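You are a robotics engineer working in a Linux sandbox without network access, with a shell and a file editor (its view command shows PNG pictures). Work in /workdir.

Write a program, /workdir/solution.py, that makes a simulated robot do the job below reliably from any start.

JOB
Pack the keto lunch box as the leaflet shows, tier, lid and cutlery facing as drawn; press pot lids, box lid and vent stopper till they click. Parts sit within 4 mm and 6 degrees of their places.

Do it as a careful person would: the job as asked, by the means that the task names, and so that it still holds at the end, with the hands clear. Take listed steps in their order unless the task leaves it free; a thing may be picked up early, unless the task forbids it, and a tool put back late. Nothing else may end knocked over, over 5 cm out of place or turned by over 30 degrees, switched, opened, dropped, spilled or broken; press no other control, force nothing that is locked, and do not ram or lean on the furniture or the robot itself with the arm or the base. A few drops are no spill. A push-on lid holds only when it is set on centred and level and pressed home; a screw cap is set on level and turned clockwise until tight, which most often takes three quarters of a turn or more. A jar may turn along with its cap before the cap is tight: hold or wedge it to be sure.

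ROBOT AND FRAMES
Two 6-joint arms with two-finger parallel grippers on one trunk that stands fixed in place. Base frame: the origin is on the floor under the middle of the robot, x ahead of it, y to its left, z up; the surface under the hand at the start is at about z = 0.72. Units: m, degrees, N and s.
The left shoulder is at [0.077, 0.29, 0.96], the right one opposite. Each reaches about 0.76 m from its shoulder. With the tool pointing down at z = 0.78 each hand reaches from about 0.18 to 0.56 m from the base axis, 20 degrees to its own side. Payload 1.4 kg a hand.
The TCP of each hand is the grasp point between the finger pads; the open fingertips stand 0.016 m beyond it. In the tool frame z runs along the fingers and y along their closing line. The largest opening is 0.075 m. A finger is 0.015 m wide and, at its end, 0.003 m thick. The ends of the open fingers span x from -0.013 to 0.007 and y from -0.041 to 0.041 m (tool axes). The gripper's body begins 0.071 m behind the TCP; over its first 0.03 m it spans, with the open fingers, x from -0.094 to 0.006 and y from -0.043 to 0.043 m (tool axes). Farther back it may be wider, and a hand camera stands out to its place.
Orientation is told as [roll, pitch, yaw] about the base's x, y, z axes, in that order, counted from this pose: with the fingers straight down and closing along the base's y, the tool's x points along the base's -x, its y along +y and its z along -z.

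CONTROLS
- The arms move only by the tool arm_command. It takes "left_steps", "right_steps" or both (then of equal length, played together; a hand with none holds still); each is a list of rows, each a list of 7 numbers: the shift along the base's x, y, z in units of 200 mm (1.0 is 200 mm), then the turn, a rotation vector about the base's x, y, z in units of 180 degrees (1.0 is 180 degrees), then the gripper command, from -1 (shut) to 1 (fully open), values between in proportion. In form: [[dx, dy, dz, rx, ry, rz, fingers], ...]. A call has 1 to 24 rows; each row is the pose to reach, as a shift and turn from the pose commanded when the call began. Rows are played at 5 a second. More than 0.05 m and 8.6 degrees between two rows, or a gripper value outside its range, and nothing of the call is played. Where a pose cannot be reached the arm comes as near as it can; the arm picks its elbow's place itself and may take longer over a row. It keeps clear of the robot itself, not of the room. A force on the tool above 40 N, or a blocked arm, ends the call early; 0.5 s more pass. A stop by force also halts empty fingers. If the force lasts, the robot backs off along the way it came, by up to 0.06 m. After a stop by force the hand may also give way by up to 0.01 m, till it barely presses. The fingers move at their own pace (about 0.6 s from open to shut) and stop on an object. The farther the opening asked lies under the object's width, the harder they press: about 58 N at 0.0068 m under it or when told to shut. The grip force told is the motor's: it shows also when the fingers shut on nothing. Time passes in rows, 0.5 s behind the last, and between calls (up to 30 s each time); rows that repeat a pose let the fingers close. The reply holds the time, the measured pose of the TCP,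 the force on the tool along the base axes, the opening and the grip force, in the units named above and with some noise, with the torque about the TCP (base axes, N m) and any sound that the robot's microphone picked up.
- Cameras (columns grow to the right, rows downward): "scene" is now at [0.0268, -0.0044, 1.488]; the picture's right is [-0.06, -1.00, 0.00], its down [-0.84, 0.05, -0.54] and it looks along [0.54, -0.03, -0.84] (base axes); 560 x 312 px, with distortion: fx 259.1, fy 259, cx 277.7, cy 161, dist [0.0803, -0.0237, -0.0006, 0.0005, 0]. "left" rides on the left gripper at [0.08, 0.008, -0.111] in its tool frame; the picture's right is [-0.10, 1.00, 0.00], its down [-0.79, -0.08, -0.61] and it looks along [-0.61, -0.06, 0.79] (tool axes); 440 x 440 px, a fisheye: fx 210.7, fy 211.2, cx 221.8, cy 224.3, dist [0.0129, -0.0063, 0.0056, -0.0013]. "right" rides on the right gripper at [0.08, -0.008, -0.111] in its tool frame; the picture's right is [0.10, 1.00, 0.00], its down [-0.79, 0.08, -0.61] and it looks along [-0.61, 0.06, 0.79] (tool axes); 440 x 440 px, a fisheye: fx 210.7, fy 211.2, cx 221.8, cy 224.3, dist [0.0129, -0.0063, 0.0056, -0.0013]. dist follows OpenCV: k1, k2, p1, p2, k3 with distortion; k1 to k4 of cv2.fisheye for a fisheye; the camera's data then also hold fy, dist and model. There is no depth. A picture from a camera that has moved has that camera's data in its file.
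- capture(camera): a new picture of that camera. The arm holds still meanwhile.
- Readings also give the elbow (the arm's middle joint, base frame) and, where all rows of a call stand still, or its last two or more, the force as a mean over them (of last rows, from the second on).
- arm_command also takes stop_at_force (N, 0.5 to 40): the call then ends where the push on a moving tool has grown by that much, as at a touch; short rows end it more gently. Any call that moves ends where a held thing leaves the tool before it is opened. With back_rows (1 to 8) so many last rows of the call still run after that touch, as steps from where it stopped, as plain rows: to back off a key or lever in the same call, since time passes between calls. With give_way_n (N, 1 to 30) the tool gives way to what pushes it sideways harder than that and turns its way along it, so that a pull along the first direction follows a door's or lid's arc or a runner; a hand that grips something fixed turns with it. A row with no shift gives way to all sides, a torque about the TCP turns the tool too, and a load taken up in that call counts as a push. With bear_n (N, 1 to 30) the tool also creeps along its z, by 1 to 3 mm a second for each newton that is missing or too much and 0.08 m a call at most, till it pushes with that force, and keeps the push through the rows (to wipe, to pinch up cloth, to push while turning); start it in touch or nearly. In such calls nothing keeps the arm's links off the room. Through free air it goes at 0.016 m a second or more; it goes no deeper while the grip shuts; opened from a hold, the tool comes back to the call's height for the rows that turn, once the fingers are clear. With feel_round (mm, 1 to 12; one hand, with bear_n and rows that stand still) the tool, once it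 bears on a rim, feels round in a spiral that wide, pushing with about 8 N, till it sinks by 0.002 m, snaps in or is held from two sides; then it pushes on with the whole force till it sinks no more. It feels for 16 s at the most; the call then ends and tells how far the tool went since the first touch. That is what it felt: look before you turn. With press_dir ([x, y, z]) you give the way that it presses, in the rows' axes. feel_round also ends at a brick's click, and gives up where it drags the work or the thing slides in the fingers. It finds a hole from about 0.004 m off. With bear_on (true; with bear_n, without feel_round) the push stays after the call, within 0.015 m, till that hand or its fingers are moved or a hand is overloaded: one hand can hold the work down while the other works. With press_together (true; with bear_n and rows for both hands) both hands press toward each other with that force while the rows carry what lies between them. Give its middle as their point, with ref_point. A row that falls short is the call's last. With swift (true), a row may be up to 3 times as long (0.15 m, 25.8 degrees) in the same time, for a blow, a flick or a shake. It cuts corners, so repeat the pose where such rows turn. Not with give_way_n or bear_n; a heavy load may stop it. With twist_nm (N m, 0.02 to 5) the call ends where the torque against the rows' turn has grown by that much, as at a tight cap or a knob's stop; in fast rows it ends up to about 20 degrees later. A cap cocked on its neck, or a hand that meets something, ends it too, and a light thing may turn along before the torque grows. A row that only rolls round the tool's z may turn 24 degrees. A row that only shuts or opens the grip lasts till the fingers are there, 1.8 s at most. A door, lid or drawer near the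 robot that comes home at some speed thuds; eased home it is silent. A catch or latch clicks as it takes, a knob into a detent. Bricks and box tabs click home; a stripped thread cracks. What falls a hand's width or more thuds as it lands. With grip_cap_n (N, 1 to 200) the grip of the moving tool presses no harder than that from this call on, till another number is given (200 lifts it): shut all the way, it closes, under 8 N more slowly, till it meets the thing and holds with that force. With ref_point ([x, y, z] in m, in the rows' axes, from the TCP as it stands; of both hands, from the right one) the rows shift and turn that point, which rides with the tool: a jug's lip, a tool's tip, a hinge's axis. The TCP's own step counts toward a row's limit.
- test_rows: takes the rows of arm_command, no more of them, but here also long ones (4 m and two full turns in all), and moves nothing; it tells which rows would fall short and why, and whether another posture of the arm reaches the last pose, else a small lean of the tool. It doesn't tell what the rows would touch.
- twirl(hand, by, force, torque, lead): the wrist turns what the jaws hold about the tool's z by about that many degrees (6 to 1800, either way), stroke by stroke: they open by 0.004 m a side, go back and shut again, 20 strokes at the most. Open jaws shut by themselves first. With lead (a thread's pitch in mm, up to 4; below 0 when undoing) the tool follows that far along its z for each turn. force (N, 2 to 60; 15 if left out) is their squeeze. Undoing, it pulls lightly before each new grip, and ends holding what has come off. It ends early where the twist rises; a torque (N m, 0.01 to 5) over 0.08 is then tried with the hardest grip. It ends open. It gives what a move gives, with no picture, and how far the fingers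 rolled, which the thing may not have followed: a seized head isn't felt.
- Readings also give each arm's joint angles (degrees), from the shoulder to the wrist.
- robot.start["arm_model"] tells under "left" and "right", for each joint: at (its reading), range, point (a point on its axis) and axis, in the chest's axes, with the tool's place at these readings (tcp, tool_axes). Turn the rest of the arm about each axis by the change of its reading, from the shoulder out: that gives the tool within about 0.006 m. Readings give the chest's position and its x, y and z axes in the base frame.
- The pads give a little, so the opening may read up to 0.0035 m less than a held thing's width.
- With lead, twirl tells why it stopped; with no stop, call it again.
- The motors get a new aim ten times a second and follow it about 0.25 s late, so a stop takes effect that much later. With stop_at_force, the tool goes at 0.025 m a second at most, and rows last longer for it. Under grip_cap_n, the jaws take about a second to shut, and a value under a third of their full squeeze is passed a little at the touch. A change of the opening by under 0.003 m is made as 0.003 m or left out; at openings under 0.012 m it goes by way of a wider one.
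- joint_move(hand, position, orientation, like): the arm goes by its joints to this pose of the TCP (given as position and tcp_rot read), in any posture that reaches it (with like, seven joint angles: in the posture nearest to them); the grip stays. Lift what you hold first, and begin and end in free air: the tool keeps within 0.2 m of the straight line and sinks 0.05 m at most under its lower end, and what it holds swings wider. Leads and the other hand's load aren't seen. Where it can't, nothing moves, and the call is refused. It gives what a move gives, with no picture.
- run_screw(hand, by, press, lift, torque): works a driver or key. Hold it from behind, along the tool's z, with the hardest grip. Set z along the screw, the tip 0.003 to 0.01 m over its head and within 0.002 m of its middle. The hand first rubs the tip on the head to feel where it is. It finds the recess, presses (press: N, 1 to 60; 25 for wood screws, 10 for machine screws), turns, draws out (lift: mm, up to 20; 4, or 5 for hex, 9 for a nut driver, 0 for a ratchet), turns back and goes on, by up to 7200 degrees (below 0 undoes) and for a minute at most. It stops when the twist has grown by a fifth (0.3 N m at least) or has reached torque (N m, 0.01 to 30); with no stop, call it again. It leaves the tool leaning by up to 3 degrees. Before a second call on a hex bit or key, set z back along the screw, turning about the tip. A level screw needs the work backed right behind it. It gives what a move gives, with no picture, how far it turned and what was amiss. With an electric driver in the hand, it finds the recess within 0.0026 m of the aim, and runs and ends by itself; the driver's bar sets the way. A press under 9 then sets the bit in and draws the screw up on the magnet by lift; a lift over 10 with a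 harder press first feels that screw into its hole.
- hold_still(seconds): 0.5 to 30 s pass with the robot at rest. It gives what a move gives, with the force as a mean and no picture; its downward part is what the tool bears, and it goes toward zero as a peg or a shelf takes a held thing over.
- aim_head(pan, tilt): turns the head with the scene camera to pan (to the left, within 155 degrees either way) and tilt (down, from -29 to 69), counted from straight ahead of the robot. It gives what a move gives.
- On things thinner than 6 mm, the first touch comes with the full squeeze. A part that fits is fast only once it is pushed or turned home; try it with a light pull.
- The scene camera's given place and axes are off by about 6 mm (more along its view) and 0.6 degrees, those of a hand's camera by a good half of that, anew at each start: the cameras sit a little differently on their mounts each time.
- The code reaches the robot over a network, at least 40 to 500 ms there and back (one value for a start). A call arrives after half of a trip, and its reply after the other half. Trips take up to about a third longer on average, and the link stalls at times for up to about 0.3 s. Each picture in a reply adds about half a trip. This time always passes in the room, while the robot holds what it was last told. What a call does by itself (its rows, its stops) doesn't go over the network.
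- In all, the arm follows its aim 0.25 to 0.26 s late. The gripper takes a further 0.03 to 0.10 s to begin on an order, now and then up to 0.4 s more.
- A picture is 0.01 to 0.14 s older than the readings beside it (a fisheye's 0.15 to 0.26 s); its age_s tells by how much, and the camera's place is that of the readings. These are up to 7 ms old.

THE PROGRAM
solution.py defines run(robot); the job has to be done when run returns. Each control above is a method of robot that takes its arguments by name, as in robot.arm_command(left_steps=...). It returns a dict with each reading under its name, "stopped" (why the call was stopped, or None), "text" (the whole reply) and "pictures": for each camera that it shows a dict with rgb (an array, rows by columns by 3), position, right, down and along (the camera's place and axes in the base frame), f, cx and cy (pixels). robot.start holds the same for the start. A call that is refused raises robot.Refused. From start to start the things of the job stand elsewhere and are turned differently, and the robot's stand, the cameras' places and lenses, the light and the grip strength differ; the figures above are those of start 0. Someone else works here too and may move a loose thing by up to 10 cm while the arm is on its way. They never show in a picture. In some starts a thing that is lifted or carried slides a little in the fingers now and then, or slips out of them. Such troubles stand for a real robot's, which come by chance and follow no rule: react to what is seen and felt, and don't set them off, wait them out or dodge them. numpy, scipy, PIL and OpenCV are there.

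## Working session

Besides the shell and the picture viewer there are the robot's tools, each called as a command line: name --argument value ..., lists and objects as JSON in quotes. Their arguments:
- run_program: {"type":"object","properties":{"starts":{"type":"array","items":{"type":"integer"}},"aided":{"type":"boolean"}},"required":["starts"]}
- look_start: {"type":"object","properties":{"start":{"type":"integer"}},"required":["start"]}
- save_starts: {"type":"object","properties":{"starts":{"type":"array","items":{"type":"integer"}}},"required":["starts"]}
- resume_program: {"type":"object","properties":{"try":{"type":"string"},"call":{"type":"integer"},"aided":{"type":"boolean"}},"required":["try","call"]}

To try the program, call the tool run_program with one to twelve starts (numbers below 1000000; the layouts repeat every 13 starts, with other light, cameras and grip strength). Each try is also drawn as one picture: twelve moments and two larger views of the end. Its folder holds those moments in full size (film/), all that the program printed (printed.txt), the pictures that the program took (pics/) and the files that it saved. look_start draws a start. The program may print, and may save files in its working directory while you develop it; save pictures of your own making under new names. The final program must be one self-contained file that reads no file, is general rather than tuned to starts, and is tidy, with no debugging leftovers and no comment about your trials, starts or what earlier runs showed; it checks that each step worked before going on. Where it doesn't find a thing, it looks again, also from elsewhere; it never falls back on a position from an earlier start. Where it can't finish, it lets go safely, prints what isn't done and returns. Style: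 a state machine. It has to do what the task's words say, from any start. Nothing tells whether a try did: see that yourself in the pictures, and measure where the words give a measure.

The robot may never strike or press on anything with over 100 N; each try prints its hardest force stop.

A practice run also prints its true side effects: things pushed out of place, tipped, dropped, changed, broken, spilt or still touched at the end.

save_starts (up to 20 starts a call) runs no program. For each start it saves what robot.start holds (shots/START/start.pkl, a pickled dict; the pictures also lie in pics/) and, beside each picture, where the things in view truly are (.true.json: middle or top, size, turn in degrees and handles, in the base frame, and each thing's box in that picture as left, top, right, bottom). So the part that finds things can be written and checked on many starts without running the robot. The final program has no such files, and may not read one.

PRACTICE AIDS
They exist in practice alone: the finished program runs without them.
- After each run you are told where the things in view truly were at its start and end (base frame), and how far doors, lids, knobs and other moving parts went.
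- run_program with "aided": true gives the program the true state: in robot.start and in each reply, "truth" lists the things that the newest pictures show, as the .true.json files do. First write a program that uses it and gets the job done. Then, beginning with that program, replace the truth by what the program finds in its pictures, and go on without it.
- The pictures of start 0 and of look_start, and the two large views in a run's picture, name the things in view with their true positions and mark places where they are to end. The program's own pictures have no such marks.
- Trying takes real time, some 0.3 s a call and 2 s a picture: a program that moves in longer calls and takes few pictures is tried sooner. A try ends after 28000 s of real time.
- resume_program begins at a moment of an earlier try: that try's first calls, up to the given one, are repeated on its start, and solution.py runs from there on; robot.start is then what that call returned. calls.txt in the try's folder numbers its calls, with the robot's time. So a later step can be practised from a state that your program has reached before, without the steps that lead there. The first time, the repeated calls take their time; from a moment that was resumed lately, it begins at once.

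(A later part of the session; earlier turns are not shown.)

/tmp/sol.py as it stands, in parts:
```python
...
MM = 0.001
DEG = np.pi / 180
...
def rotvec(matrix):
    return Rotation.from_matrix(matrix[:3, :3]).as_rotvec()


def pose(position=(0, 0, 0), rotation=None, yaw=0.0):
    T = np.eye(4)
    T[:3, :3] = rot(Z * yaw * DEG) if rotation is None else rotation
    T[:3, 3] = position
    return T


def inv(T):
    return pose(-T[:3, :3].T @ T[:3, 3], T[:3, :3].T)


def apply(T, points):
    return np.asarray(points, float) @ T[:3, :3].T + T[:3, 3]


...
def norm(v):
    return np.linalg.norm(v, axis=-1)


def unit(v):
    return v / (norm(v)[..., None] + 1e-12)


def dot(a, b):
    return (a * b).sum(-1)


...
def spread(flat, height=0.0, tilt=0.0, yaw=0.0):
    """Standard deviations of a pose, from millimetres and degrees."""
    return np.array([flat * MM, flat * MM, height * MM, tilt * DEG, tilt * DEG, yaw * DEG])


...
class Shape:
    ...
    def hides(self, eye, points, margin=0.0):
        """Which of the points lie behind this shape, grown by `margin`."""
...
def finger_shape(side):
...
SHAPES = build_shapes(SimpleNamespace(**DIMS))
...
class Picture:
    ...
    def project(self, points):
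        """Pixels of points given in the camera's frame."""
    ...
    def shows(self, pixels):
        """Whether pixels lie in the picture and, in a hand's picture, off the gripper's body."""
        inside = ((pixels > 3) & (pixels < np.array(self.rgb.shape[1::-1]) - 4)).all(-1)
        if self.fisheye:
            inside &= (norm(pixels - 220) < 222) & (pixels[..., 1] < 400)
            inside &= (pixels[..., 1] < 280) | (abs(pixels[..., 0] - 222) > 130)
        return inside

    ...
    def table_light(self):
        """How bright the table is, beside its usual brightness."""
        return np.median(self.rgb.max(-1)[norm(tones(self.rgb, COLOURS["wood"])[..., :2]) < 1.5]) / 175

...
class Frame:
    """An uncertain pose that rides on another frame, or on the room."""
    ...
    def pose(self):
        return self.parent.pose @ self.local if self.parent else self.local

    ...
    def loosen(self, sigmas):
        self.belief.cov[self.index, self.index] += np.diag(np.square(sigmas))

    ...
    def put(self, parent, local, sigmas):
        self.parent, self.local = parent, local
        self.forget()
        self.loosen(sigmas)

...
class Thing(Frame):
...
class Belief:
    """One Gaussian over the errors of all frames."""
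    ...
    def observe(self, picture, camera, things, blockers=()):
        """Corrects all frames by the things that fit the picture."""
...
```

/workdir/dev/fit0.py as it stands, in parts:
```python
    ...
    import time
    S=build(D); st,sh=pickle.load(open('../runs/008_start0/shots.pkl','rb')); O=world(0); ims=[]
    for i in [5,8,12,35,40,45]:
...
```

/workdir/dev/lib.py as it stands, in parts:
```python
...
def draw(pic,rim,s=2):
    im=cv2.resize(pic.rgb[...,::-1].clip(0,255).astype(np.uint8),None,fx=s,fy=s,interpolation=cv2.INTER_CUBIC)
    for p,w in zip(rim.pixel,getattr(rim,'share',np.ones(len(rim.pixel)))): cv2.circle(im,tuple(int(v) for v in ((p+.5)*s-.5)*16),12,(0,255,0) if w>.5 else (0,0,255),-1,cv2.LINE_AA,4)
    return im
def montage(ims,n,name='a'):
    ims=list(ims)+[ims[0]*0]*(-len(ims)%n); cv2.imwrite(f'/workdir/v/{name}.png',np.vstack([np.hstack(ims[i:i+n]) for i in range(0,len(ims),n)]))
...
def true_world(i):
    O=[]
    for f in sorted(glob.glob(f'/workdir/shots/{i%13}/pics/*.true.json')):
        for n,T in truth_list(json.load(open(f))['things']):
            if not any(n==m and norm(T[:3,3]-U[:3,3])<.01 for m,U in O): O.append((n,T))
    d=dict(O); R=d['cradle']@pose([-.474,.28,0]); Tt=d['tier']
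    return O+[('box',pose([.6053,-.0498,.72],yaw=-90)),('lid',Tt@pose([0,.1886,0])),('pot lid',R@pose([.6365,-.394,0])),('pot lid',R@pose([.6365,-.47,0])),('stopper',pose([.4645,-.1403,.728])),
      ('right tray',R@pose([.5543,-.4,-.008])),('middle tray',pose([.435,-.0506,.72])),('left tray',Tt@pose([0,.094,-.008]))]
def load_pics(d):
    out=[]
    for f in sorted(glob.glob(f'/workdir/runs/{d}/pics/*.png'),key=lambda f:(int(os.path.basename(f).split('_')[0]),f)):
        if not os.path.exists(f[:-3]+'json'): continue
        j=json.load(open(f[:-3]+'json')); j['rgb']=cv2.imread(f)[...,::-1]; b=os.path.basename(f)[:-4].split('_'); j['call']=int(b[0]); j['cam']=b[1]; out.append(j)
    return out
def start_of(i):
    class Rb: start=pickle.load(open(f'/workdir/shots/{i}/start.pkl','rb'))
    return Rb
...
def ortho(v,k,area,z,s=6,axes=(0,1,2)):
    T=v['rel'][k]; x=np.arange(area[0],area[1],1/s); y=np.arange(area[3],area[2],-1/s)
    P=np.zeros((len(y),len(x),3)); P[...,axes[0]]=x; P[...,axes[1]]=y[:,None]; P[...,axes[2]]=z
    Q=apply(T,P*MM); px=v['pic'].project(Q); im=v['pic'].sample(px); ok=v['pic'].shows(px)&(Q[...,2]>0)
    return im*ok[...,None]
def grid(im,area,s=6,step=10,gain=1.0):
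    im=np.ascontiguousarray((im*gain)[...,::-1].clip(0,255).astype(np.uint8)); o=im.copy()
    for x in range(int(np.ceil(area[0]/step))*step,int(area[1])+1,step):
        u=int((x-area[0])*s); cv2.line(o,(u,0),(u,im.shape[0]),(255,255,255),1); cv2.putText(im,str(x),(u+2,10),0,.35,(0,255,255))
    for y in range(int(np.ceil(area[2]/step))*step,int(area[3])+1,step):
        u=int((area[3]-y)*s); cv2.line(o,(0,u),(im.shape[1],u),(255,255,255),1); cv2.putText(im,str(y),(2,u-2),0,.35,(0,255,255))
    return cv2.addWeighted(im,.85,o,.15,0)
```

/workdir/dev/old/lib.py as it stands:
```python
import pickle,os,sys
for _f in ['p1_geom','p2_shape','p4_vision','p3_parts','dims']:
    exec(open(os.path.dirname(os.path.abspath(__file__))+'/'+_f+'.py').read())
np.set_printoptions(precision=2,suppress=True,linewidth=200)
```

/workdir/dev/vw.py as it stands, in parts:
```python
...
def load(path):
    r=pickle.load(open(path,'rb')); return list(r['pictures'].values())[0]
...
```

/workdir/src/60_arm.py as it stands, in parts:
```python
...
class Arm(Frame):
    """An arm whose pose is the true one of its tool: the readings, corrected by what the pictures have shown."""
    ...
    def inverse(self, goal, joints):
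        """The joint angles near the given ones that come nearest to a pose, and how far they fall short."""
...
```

View /workdir/v/a.png

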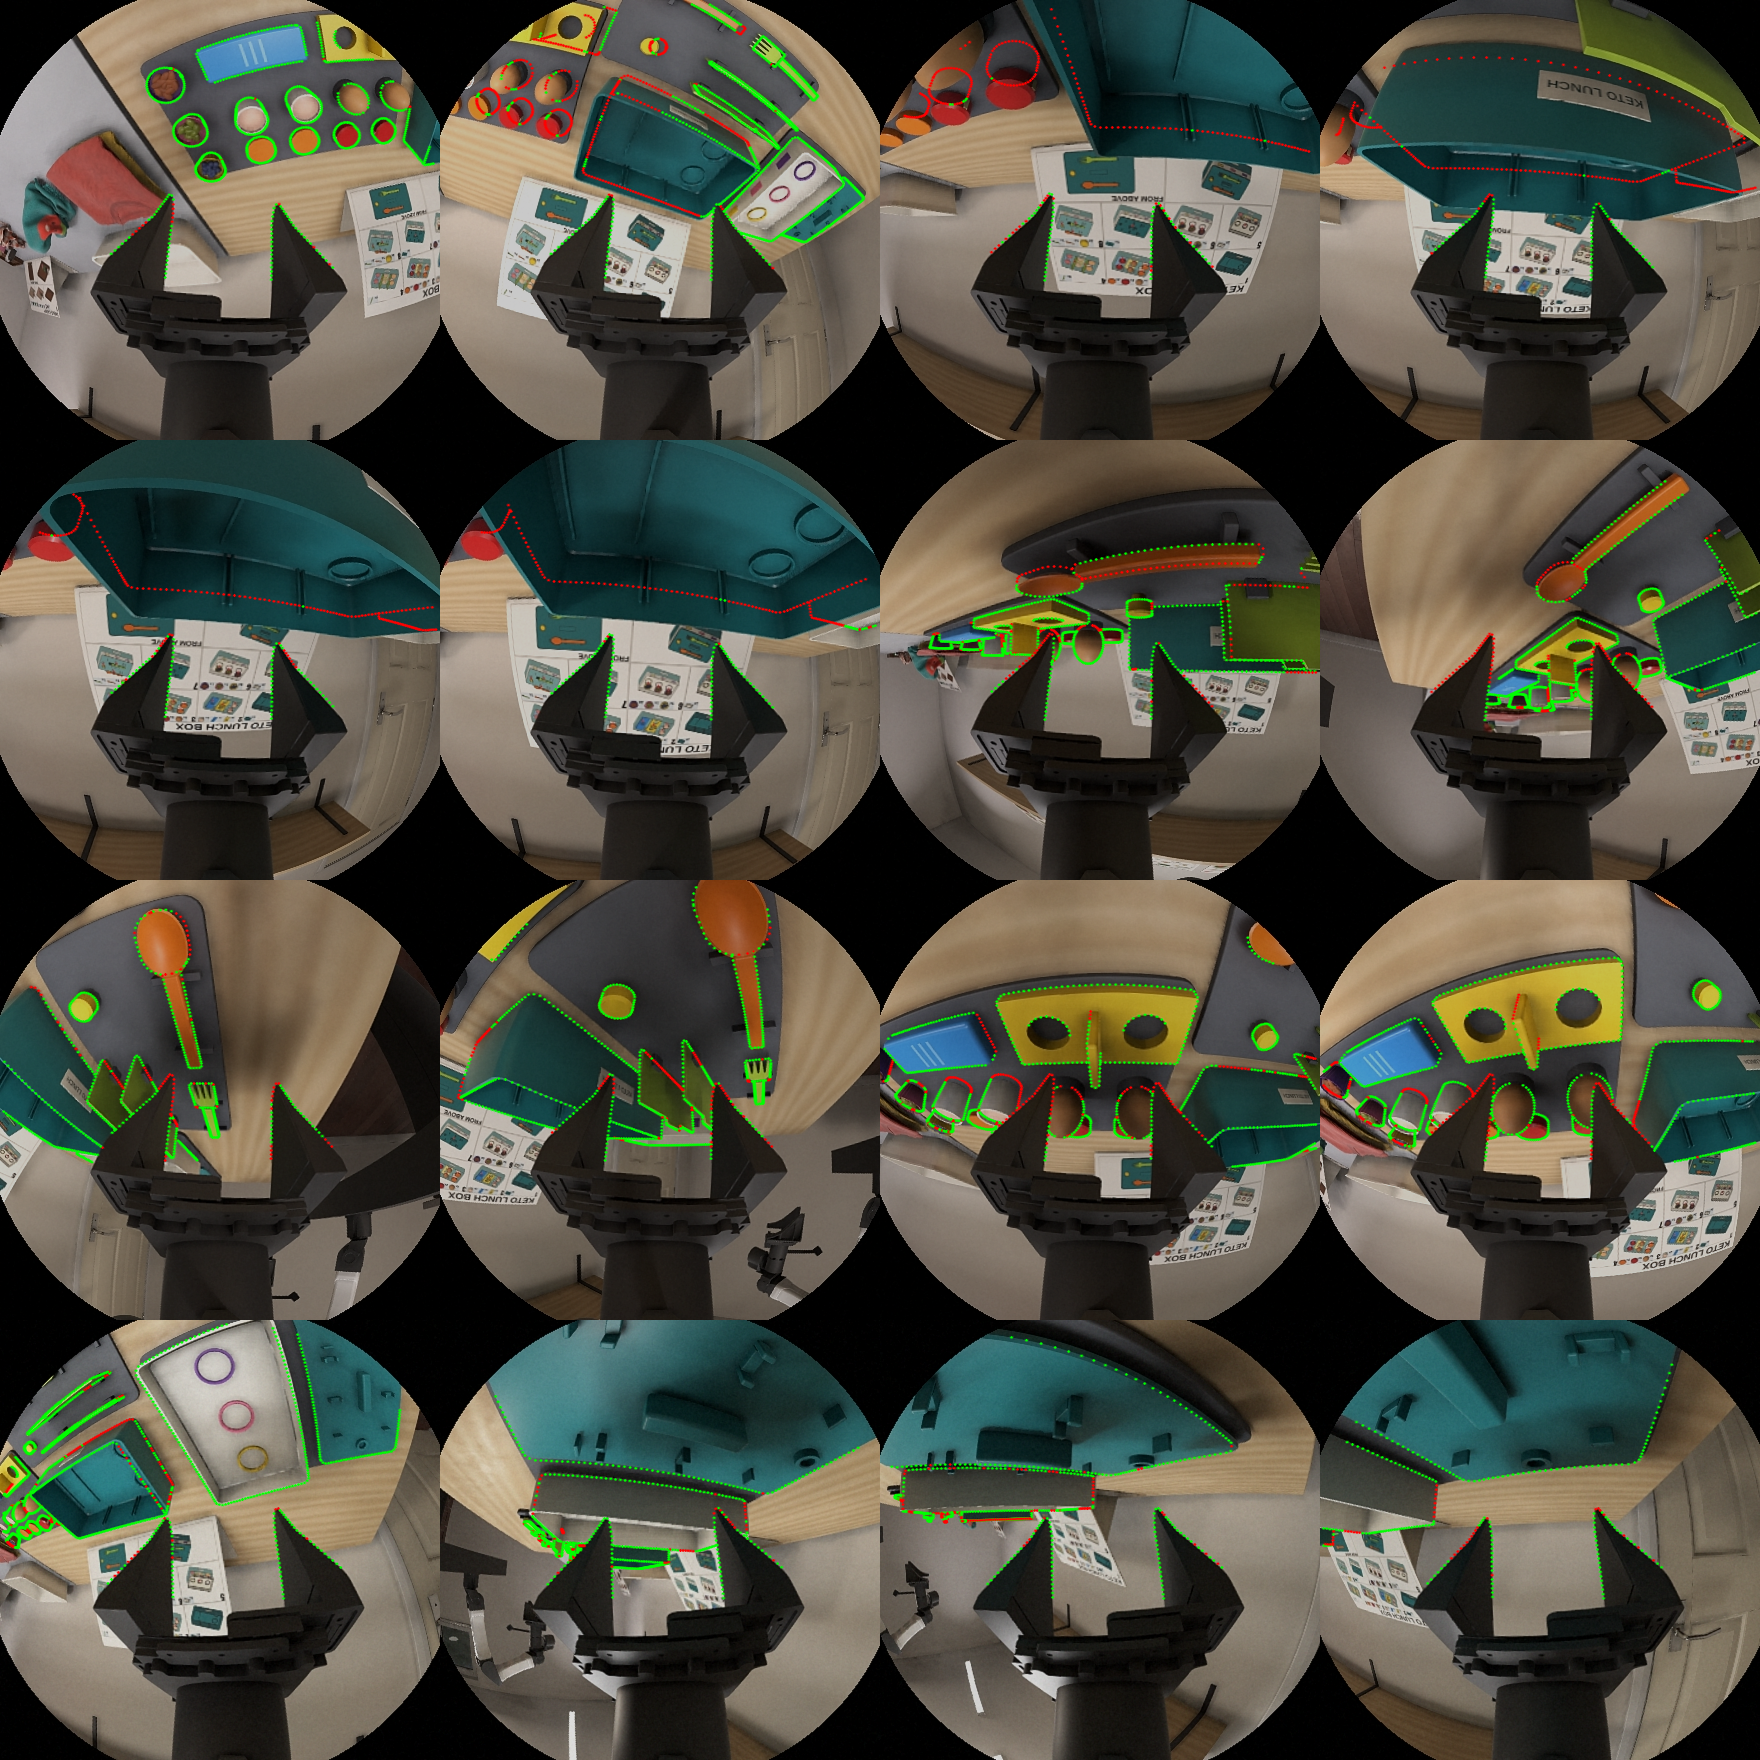

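```bash
cd /workdir/dev && cat > t3.py <<'E'
from lib import *
import lib
i=2; run='009_start2'
B=Belief(); things=[]
res=[]; ims=[]
a0=Arm(Belief(),start_of(i),'right')
for p in load_pics(run):
    if p['cam']!='right' or p['call']>30: continue
    B=Belief(); things=[]
    for n,T in true_world(i):
        if 'tray' in n: continue
        t=Thing(B,n,SHAPES[n]); s=spread(.4,.3,.1,.3)
        if n=='divider': s=np.array([.001,.002,.0003,.06,.002,.01])
        t.put(None,T,s); things.append(t)
    pic=Picture(p,Picture(p).table_light() if p['call']<11 else 1)
    cam=Frame(B,None,pic.camera,spread(12,12,2.5,2.5))
    for k in range(3):
        B.observe(pic,cam,things); cam.loosen(spread(5,5,1,1))
    D=cam.pose@inv(pic.camera); T=pic.camera@inv(a0.mount)
    print(p['call'],p['age_s'],(cam.position-pic.camera[:3,3])*1e3,rotvec(D)/DEG,np.degrees(a0.inverse(T,a0.rest)[0]).round(),np.mean([t.match for t in things if t.shown>10]).round(2))
    ims.append(draw(pic,B.rim,1))
montage(ims[:8],4)
E
python3 t3.py
```

```text
0 0.217 [-9.75 -1.73 -1.99] [-1.31 -2.14 -2.71] [-38.   5.  91.  84.  91. -38.] 0.69
5 0.239 [ 2.33 -1.32 14.78] [-2.1  -5.69 -3.09] [-22.  63.  22.  85.  90.  -0.] 0.89
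8 0.242 [-7.29  5.2  -1.24] [-0.49 -2.22 -3.25] [-0. 48. 49. 78. 90. -0.] 0.86
10 0.231 [-5.97  5.    5.97] [ 1.75 -4.09 -3.08] [24. 62. 22. 84. 90. -0.] 0.87
13 0.213 [-8.88  7.46  0.43] [ 2.21 -1.92 -2.68] [ 17.  48.  97. -20. 101.   8.] 0.78
15 0.214 [-6.44  7.37  2.4 ] [ 2.01 -1.79 -2.14] [ 17.  53.  69.  13. 108.  18.] 0.85
19 0.22 [-11.36  -6.08   0.27] [ 0.29 -0.34 -2.76] [ 14.  79.  22.  61.  62. -55.] 0.79
23 0.21 [-19.68  -2.34 -11.81] [ 1.02  0.28 -2.52] [ 27.  52.  75.   9. 104.  15.] 0.84
25 0.24 [-9.83 -0.1  -2.74] [ 1.58 -1.02 -2.47] [ 19.  64.  50.  31.  74. -22.] 0.6
28 0.224 [-6.08  3.69 -0.37] [ 2.17 -1.37 -2.73] [20. 52. 80. -3. 97.  5.] 0.8
30 0.215 [-19.46   2.82  -0.97] [ 1.88 -1.89 -1.23] [20. 49. 85. -4. 83. -6.] 0.53
```

View /workdir/v/a.png

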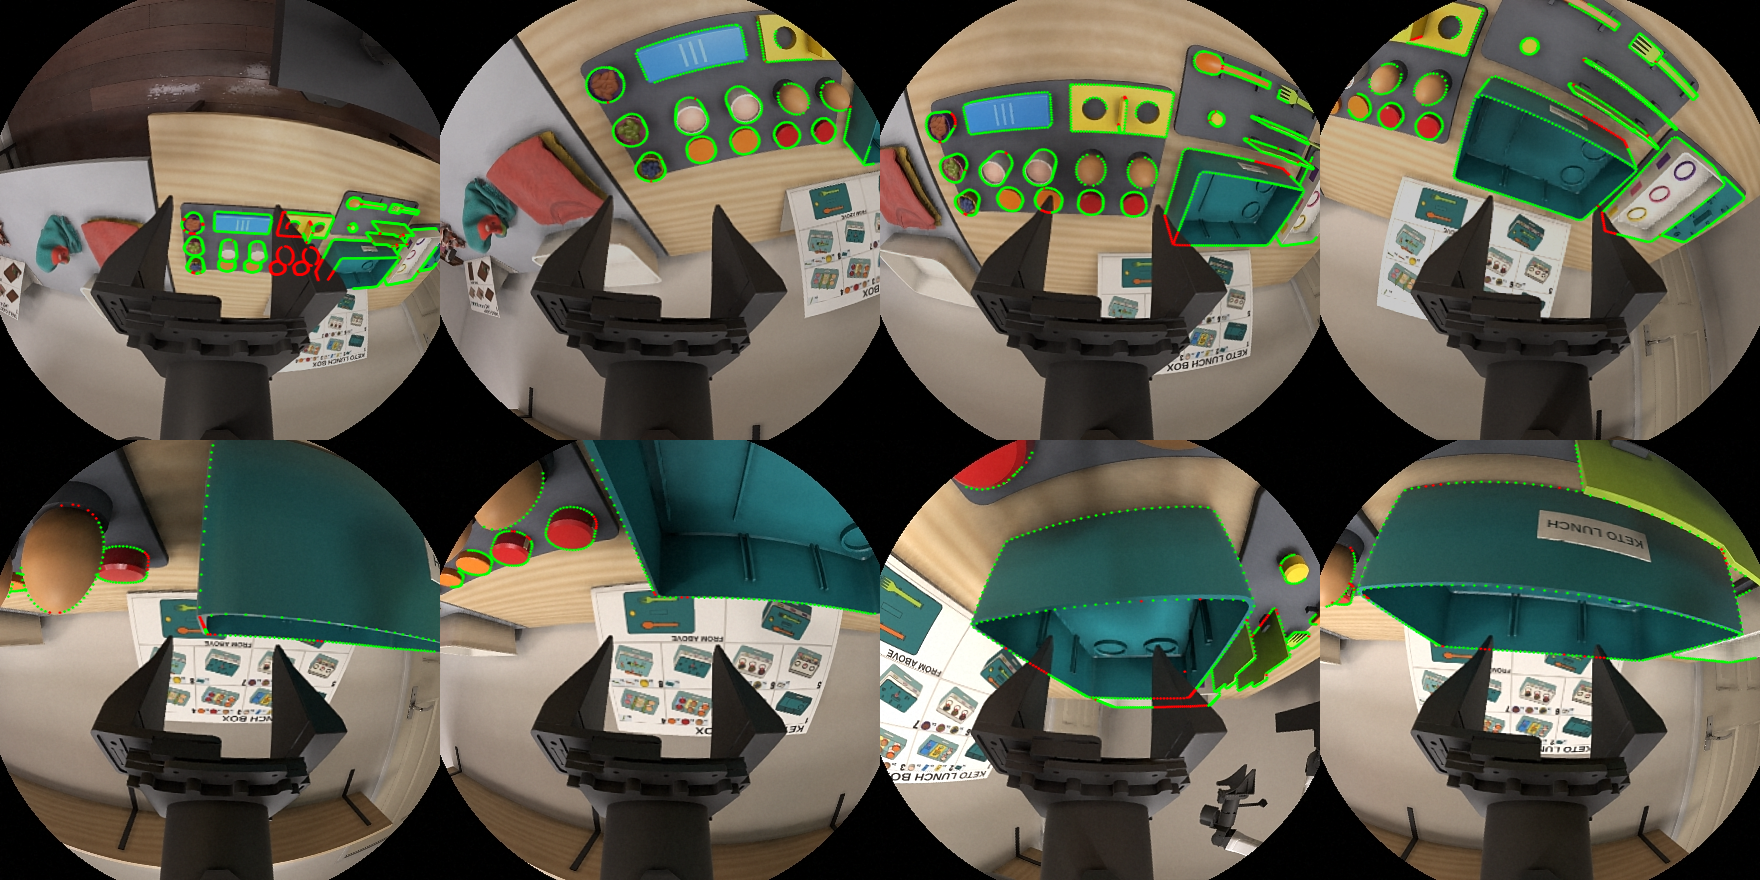

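```bash
cd /workdir/dev && cat > mkviews.py <<'E'
from lib import *
import sys
def prior(n):
    if n=='divider': return np.array([.001,.002,.0003,.06,.002,.01])
    return spread(2,.2,.05,.7) if n in('box','lid','pot lid','stopper') else spread(.4,.3,.1,.3)
def views_of(run,i):
    pics=[p for p in load_pics(run) if p['cam']!='scene']; light={}; out=[]
    for p in pics: light.setdefault(p['cam'],Picture(p).table_light())
    st=start_of(i)
    for p in pics[2:]:
        B=Belief(); a=Arm(B,st,p['cam']); things=[]
        for n,T in true_world(i):
            if 'tray' in n: continue
            t=Thing(B,n,SHAPES[n]); t.put(None,T,prior(n)); things.append(t)
        pic=Picture(p,light[p['cam']]); cam=Frame(B,None,pic.camera,spread(12,12,2.5,2.5))
        F=[Thing(B,'finger',finger_shape(s)) for s in(-1,1)]
        for f,s in zip(F,(-1,1)): f.put(cam,inv(a.mount)@pose(s*.0375*Y),np.zeros(6))
        for k in range(3):
            B.observe(pic,cam,things,F); cam.loosen(spread(5,5,1,1))
        m=np.mean([t.match for t in things if t.shown>10])
        if m>.55: out.append(dict(run=run,i=i,call=p['call'],cam=p['cam'],p=p,light=light[p['cam']],C=cam.pose,names=[t.name for t in things],rel=[inv(cam.pose)@t.pose for t in things],
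            fingers=[inv(cam.pose)@f.pose for f in F],match=[t.match for t in things],shown=[t.shown for t in things]))
    return out
V=[]
for run,i in('009_start2',2),('009_start3',3),('010_start2',2),('008_start0',0),('008_start1',1),('008_start5',5),('003_start0',0):
    v=views_of(run,i); print(run,len(v)); V+=v
pickle.dump(V,open('views.pkl','wb'))
E
time python3 mkviews.py
cat >> lib.py <<'E'
def load_views():
    V=pickle.load(open('/workdir/dev/views.pkl','rb'))
    for v in V: v['pic']=Picture(v['p'],v['light'])
    return V
def best_views(V,name,point,n,normal=Z,minmatch=.6,hide=True):
    R=[]
    for v in V:
        for k,nm in enumerate(v['names']):
            if nm!=name or v['match'][k]<minmatch: continue
            Q=apply(v['rel'][k],np.array(point)*MM); eye=inv(v['rel'][k])[:3,3]
            if not v['pic'].shows(v['pic'].project(Q)) or Q[2]<0: continue
            if hide and any(SHAPES[m].hides(inv(T)[:3,3],apply(inv(T),Q[None]),-.001)[0] for m,T in zip(v['names'],v['rel'])): continue
            R.append((dot(unit(eye-np.array(point)*MM),normal)/norm(Q)**2,v,k))
    R.sort(key=lambda r:-r[0]); return [(v,k) for _,v,k in R[:n]]
E
cat > t3.py <<'E'
from lib import *
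V=load_views(); ims=[]; A=(-125,125,-80,80)
for pt in [(-80,35,6),(-80,-35,6),(70,0,6)]:
  for v,k in best_views(V,'box',pt,2):
    print(v['run'],v['call'],inv(v['rel'][k])[:3,3]*1e3); im=ortho(v,k,A,5,3.5); ims.append(grid(im,A,3.5,10,1.7))
montage(ims,2)
E
python3 t3.py
```

```text
009_start2 31
009_start3 25
010_start2 8
008_start0 60
008_start1 60
008_start5 60
003_start0 20
003_start0 26 [ -62.53 -124.82  190.75]
003_start0 28 [-108.12 -146.93  162.02]
003_start0 26 [ -62.53 -124.82  190.75]
009_start2 33 [ 58.51 -99.69 133.96]
009_start2 25 [128.76 -74.56 130.31]
009_start2 28 [  85.31 -105.62  104.29]
numpy/_core/fromnumeric.py:3860: RuntimeWarning: Mean of empty slice.
  return _methods._mean(a, axis=axis, dtype=dtype,
numpy/_core/_methods.py:144: RuntimeWarning: invalid value encountered in scalar divide
  ret = ret.dtype.type(ret / rcount)

real	2m14.186s
user	4m9.723s
sys	0m4.017s
```

View /workdir/v/a.png

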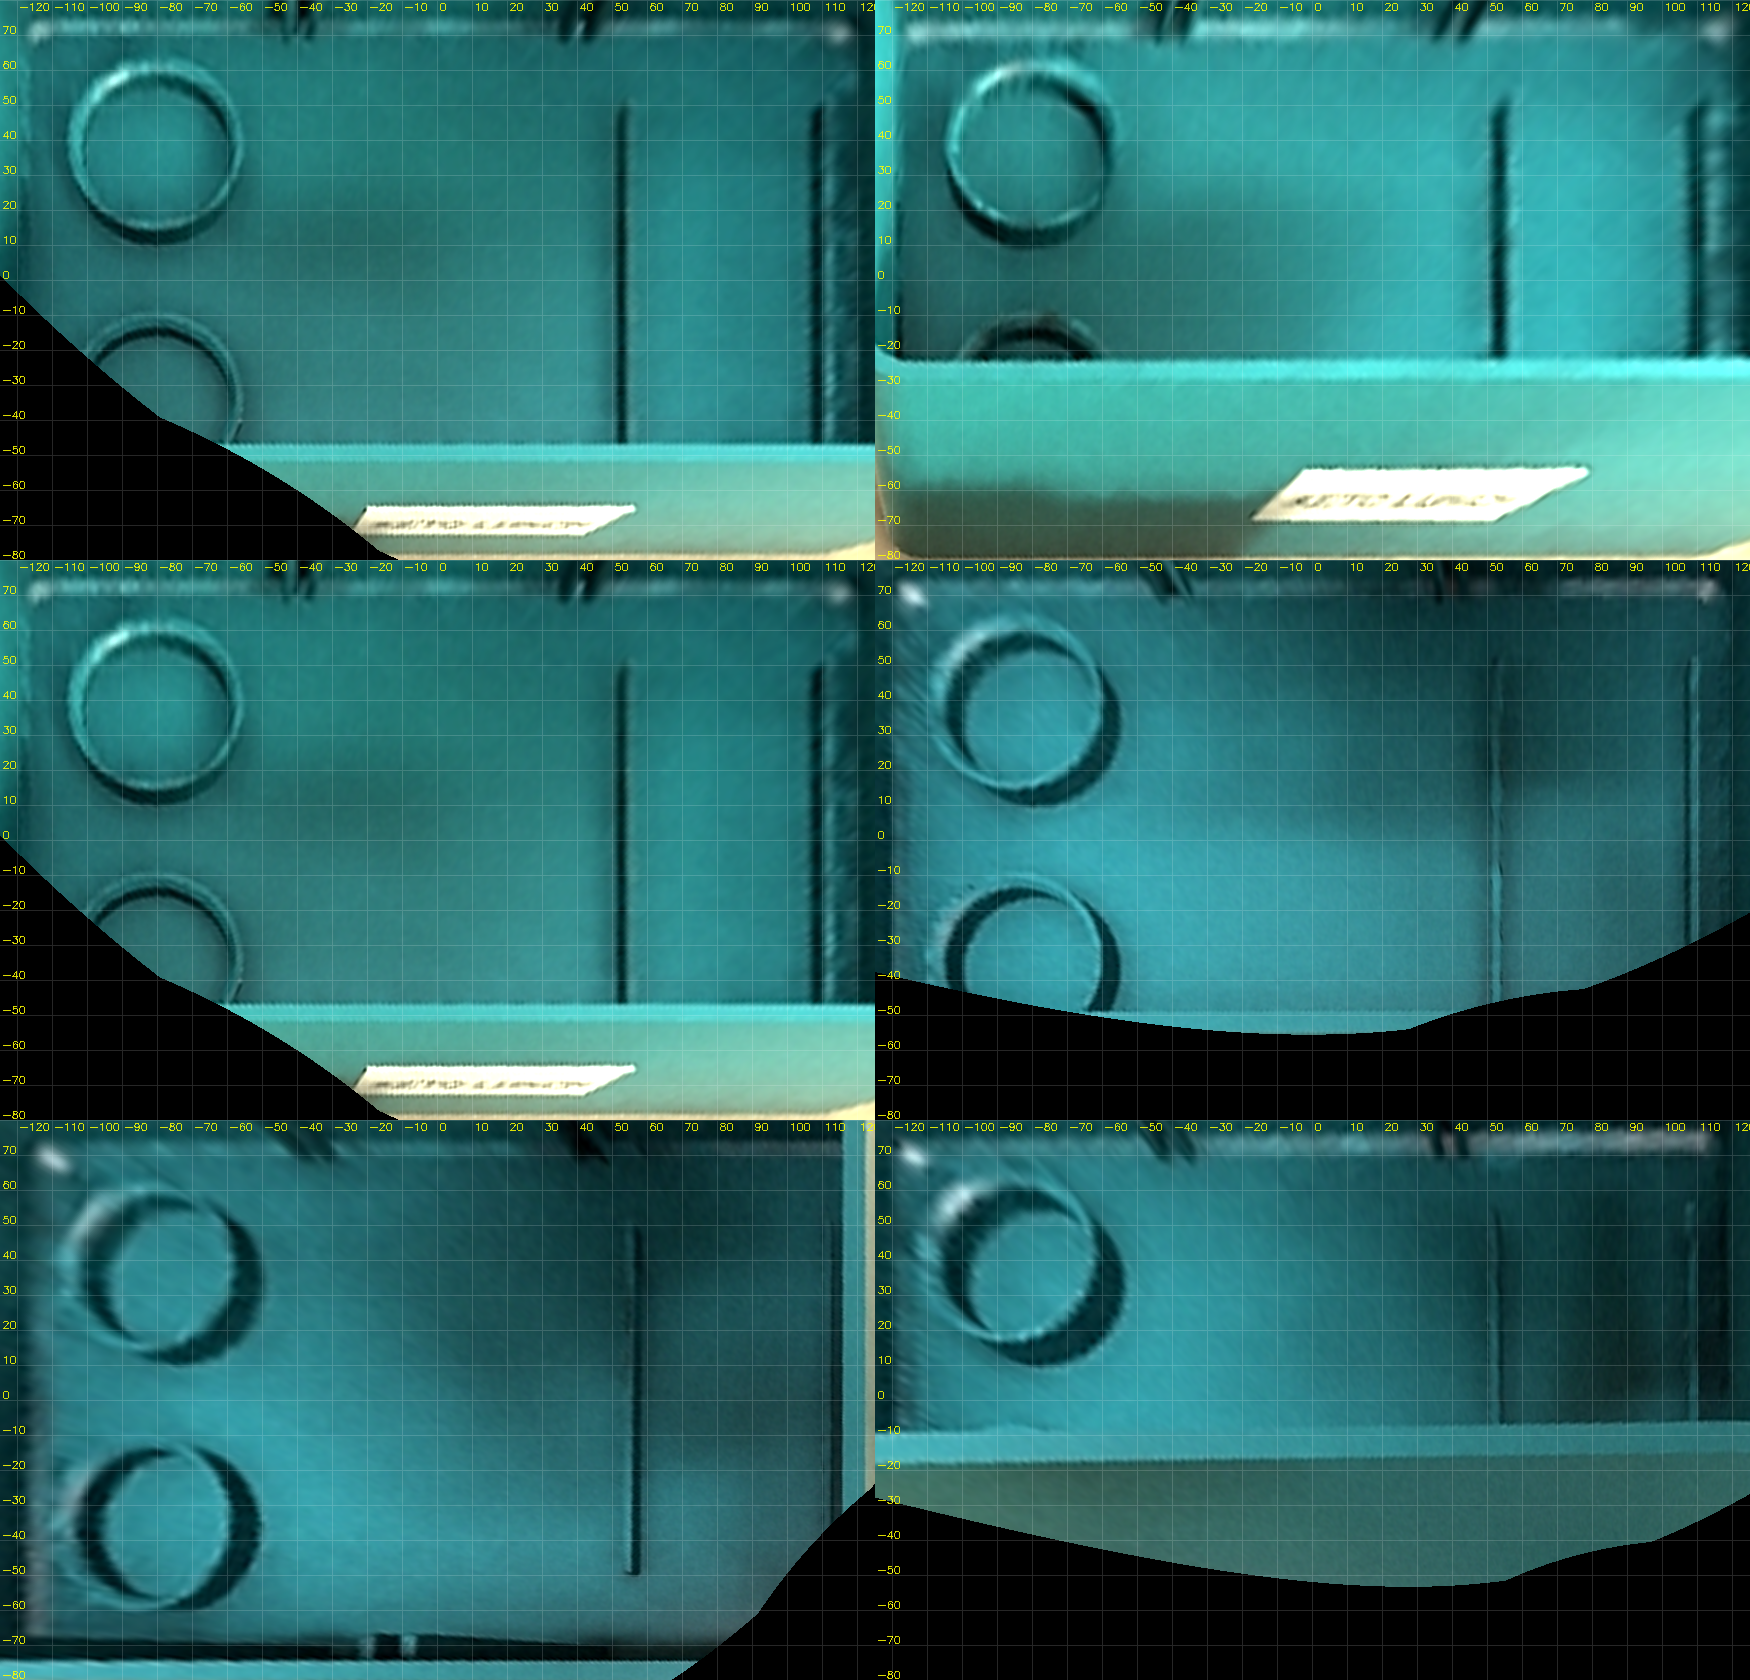

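```bash
cd /workdir/dev && cat > t3.py <<'E'
from lib import *
V=load_views(); ims=[]; A=(-70,70,-5,75)
for pt in [(-40,70,35),(40,70,35)]:
  for v,k in best_views(V,'box',pt,2,-Y):
    print(v['run'],v['call'],inv(v['rel'][k])[:3,3]*1e3); im=ortho(v,k,A,70,6,(0,2,1)); ims.append(grid(im,A,6,10,2.2))
montage(ims,2)
ims=[]; A=(-125,125,-80,80)
for pt in [(-60,0,12),(80,0,12)]:
  for v,k in best_views(V,'lid',pt,3):
    print(v['run'],v['call'],inv(v['rel'][k])[:3,3]*1e3); im=ortho(v,k,A,9,3.5); ims.append(grid(im,A,3.5,10,1.7))
montage(ims,2,'b')
E
python3 t3.py
```

```text
003_start0 24 [-22.7  -44.53 103.31]
003_start0 21 [-108.77  -56.07  107.46]
003_start0 24 [-22.7  -44.53 103.31]
009_start2 28 [  85.31 -105.62  104.29]
010_start2 30 [-94.55  69.65  97.24]
009_start2 86 [-16.02  65.58 106.09]
009_start2 84 [-40.86  81.02 104.96]
009_start2 86 [-16.02  65.58 106.09]
010_start2 19 [-39.43  24.12 116.45]
009_start2 93 [-37.34  39.6   82.98]
```

View /workdir/v/a.png

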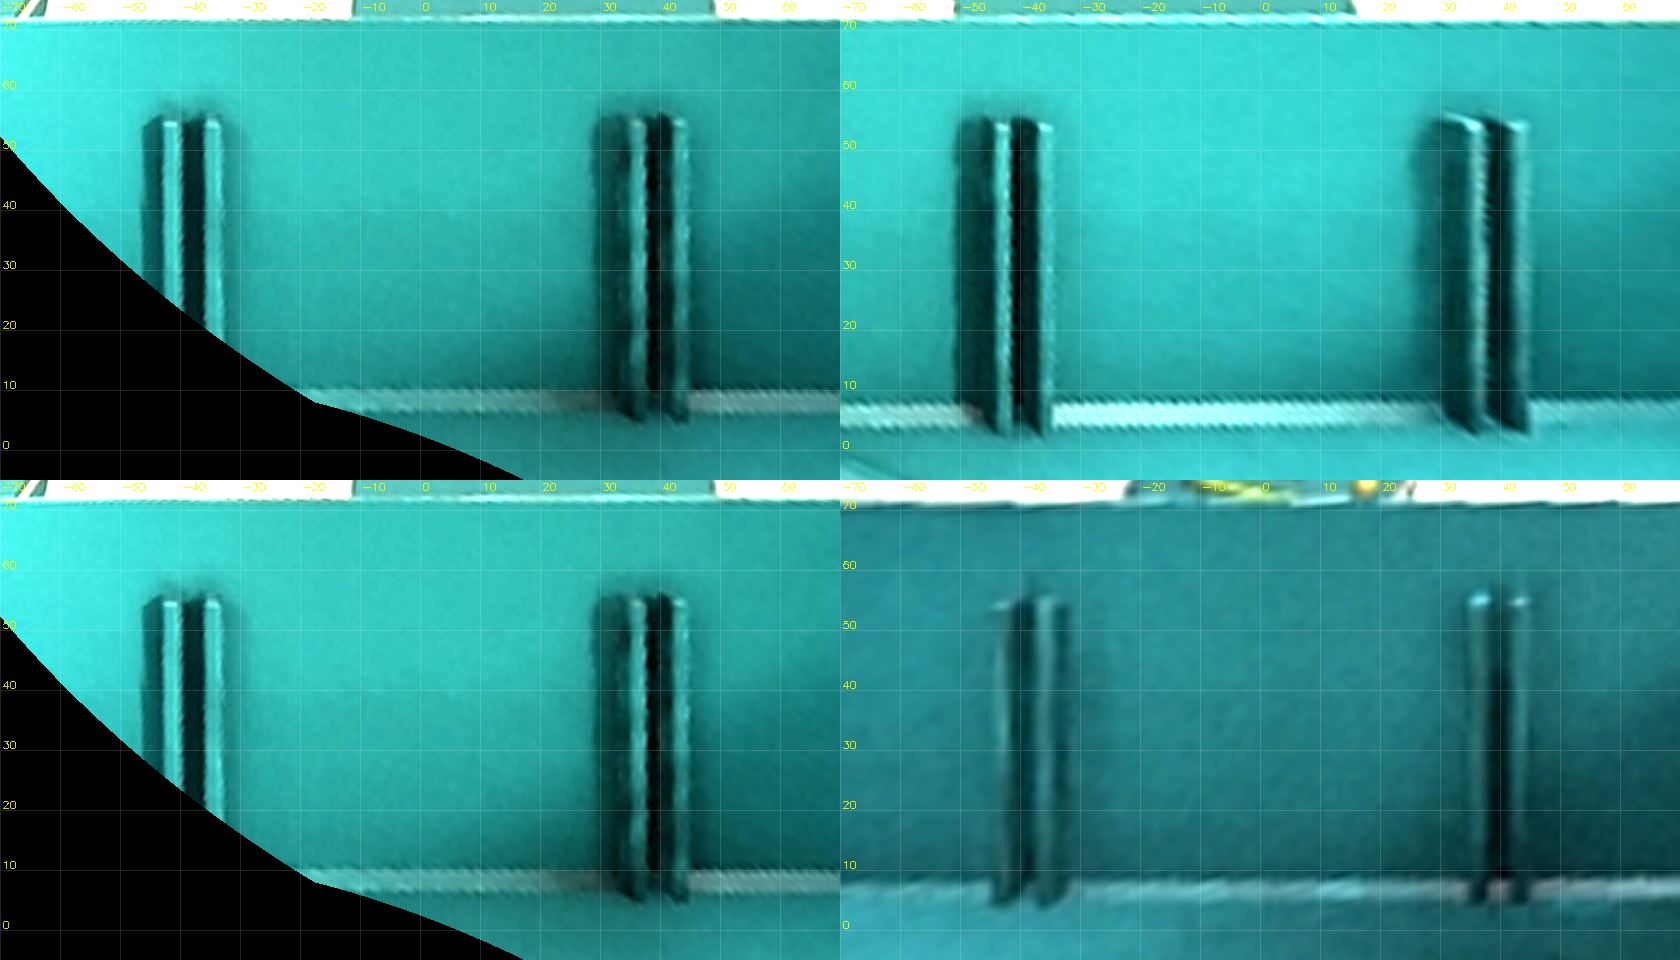

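View /workdir/v/b.png

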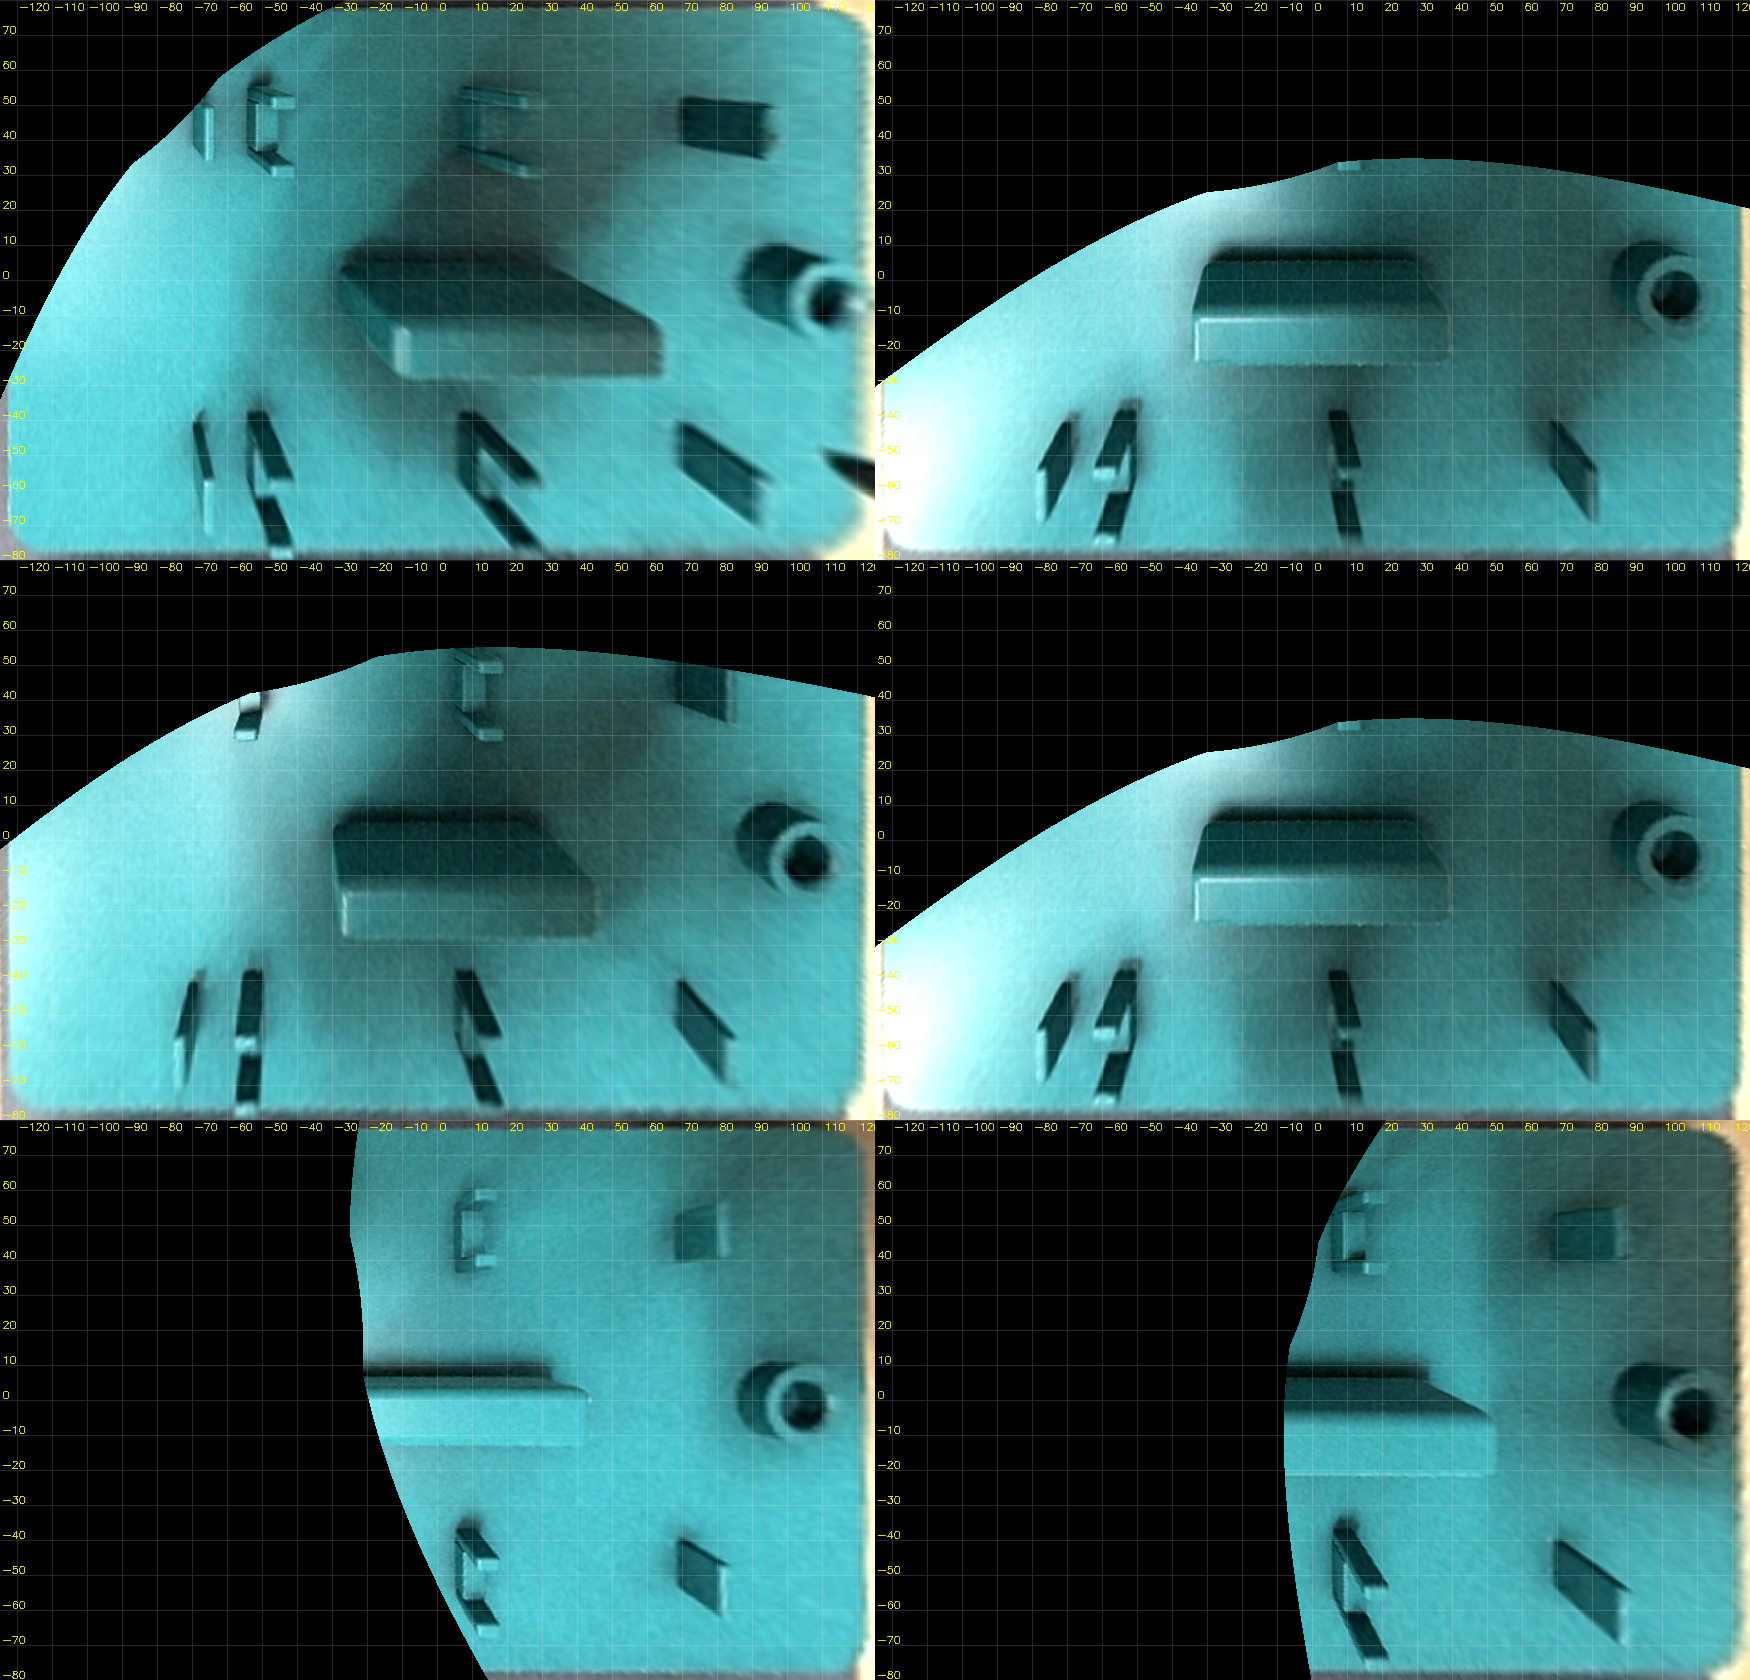

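```bash
cd /workdir/dev && cat > t3.py <<'E'
from lib import *
V=load_views(); ims=[]; A=(-125,125,-80,80)
for pt in [(0,0,10)]:
  for v,k in best_views(V,'tier',pt,4):
    print(v['run'],v['call'],inv(v['rel'][k])[:3,3]*1e3); im=ortho(v,k,A,9,3.2); ims.append(grid(im,A,3.2,10,1.1))
I=[]; A=(-75,75,-20,20)
for nm in 'fork','spoon':
  for v,k in best_views(V,nm,(0,0,8),2,minmatch=.4):
    print(v['run'],v['call'],inv(v['rel'][k])[:3,3]*1e3); im=ortho(v,k,A,6,16/3); I.append(grid(im,A,16/3,10,1.3))
  for v,k in best_views(V,nm,(0,0,8),2,-Y,minmatch=.4):
    print(v['run'],v['call'],inv(v['rel'][k])[:3,3]*1e3); im=ortho(v,k,A,-5,16/3,(0,2,1)); I.append(grid(im,A,16/3,10,1.5))
montage(ims,2); montage(I,2,'b')
cv2.imwrite('../v/a.png',np.vstack([cv2.imread('../v/a.png'),cv2.imread('../v/b.png')]))
E
python3 t3.py
```

```text
008_start1 28 [-70.83 116.29 167.67]
008_start0 27 [-44.53 128.84 171.61]
003_start0 38 [-102.83    0.66  214.17]
008_start0 67 [-54.05 -90.14 221.17]
003_start0 33 [  9.46 -20.11 196.87]
008_start1 43 [ 74.09  16.18 190.42]
009_start2 44 [252.71 -91.82  98.05]
008_start5 134 [ 36.52 -35.3  217.97]
009_start3 60 [ 31.68 -44.61  43.9 ]
009_start2 37 [-60.56 -11.3   93.38]
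009_start3 60 [ 31.68 -44.61  43.9 ]
009_start2 40 [-33.16 -90.56  48.69]
```

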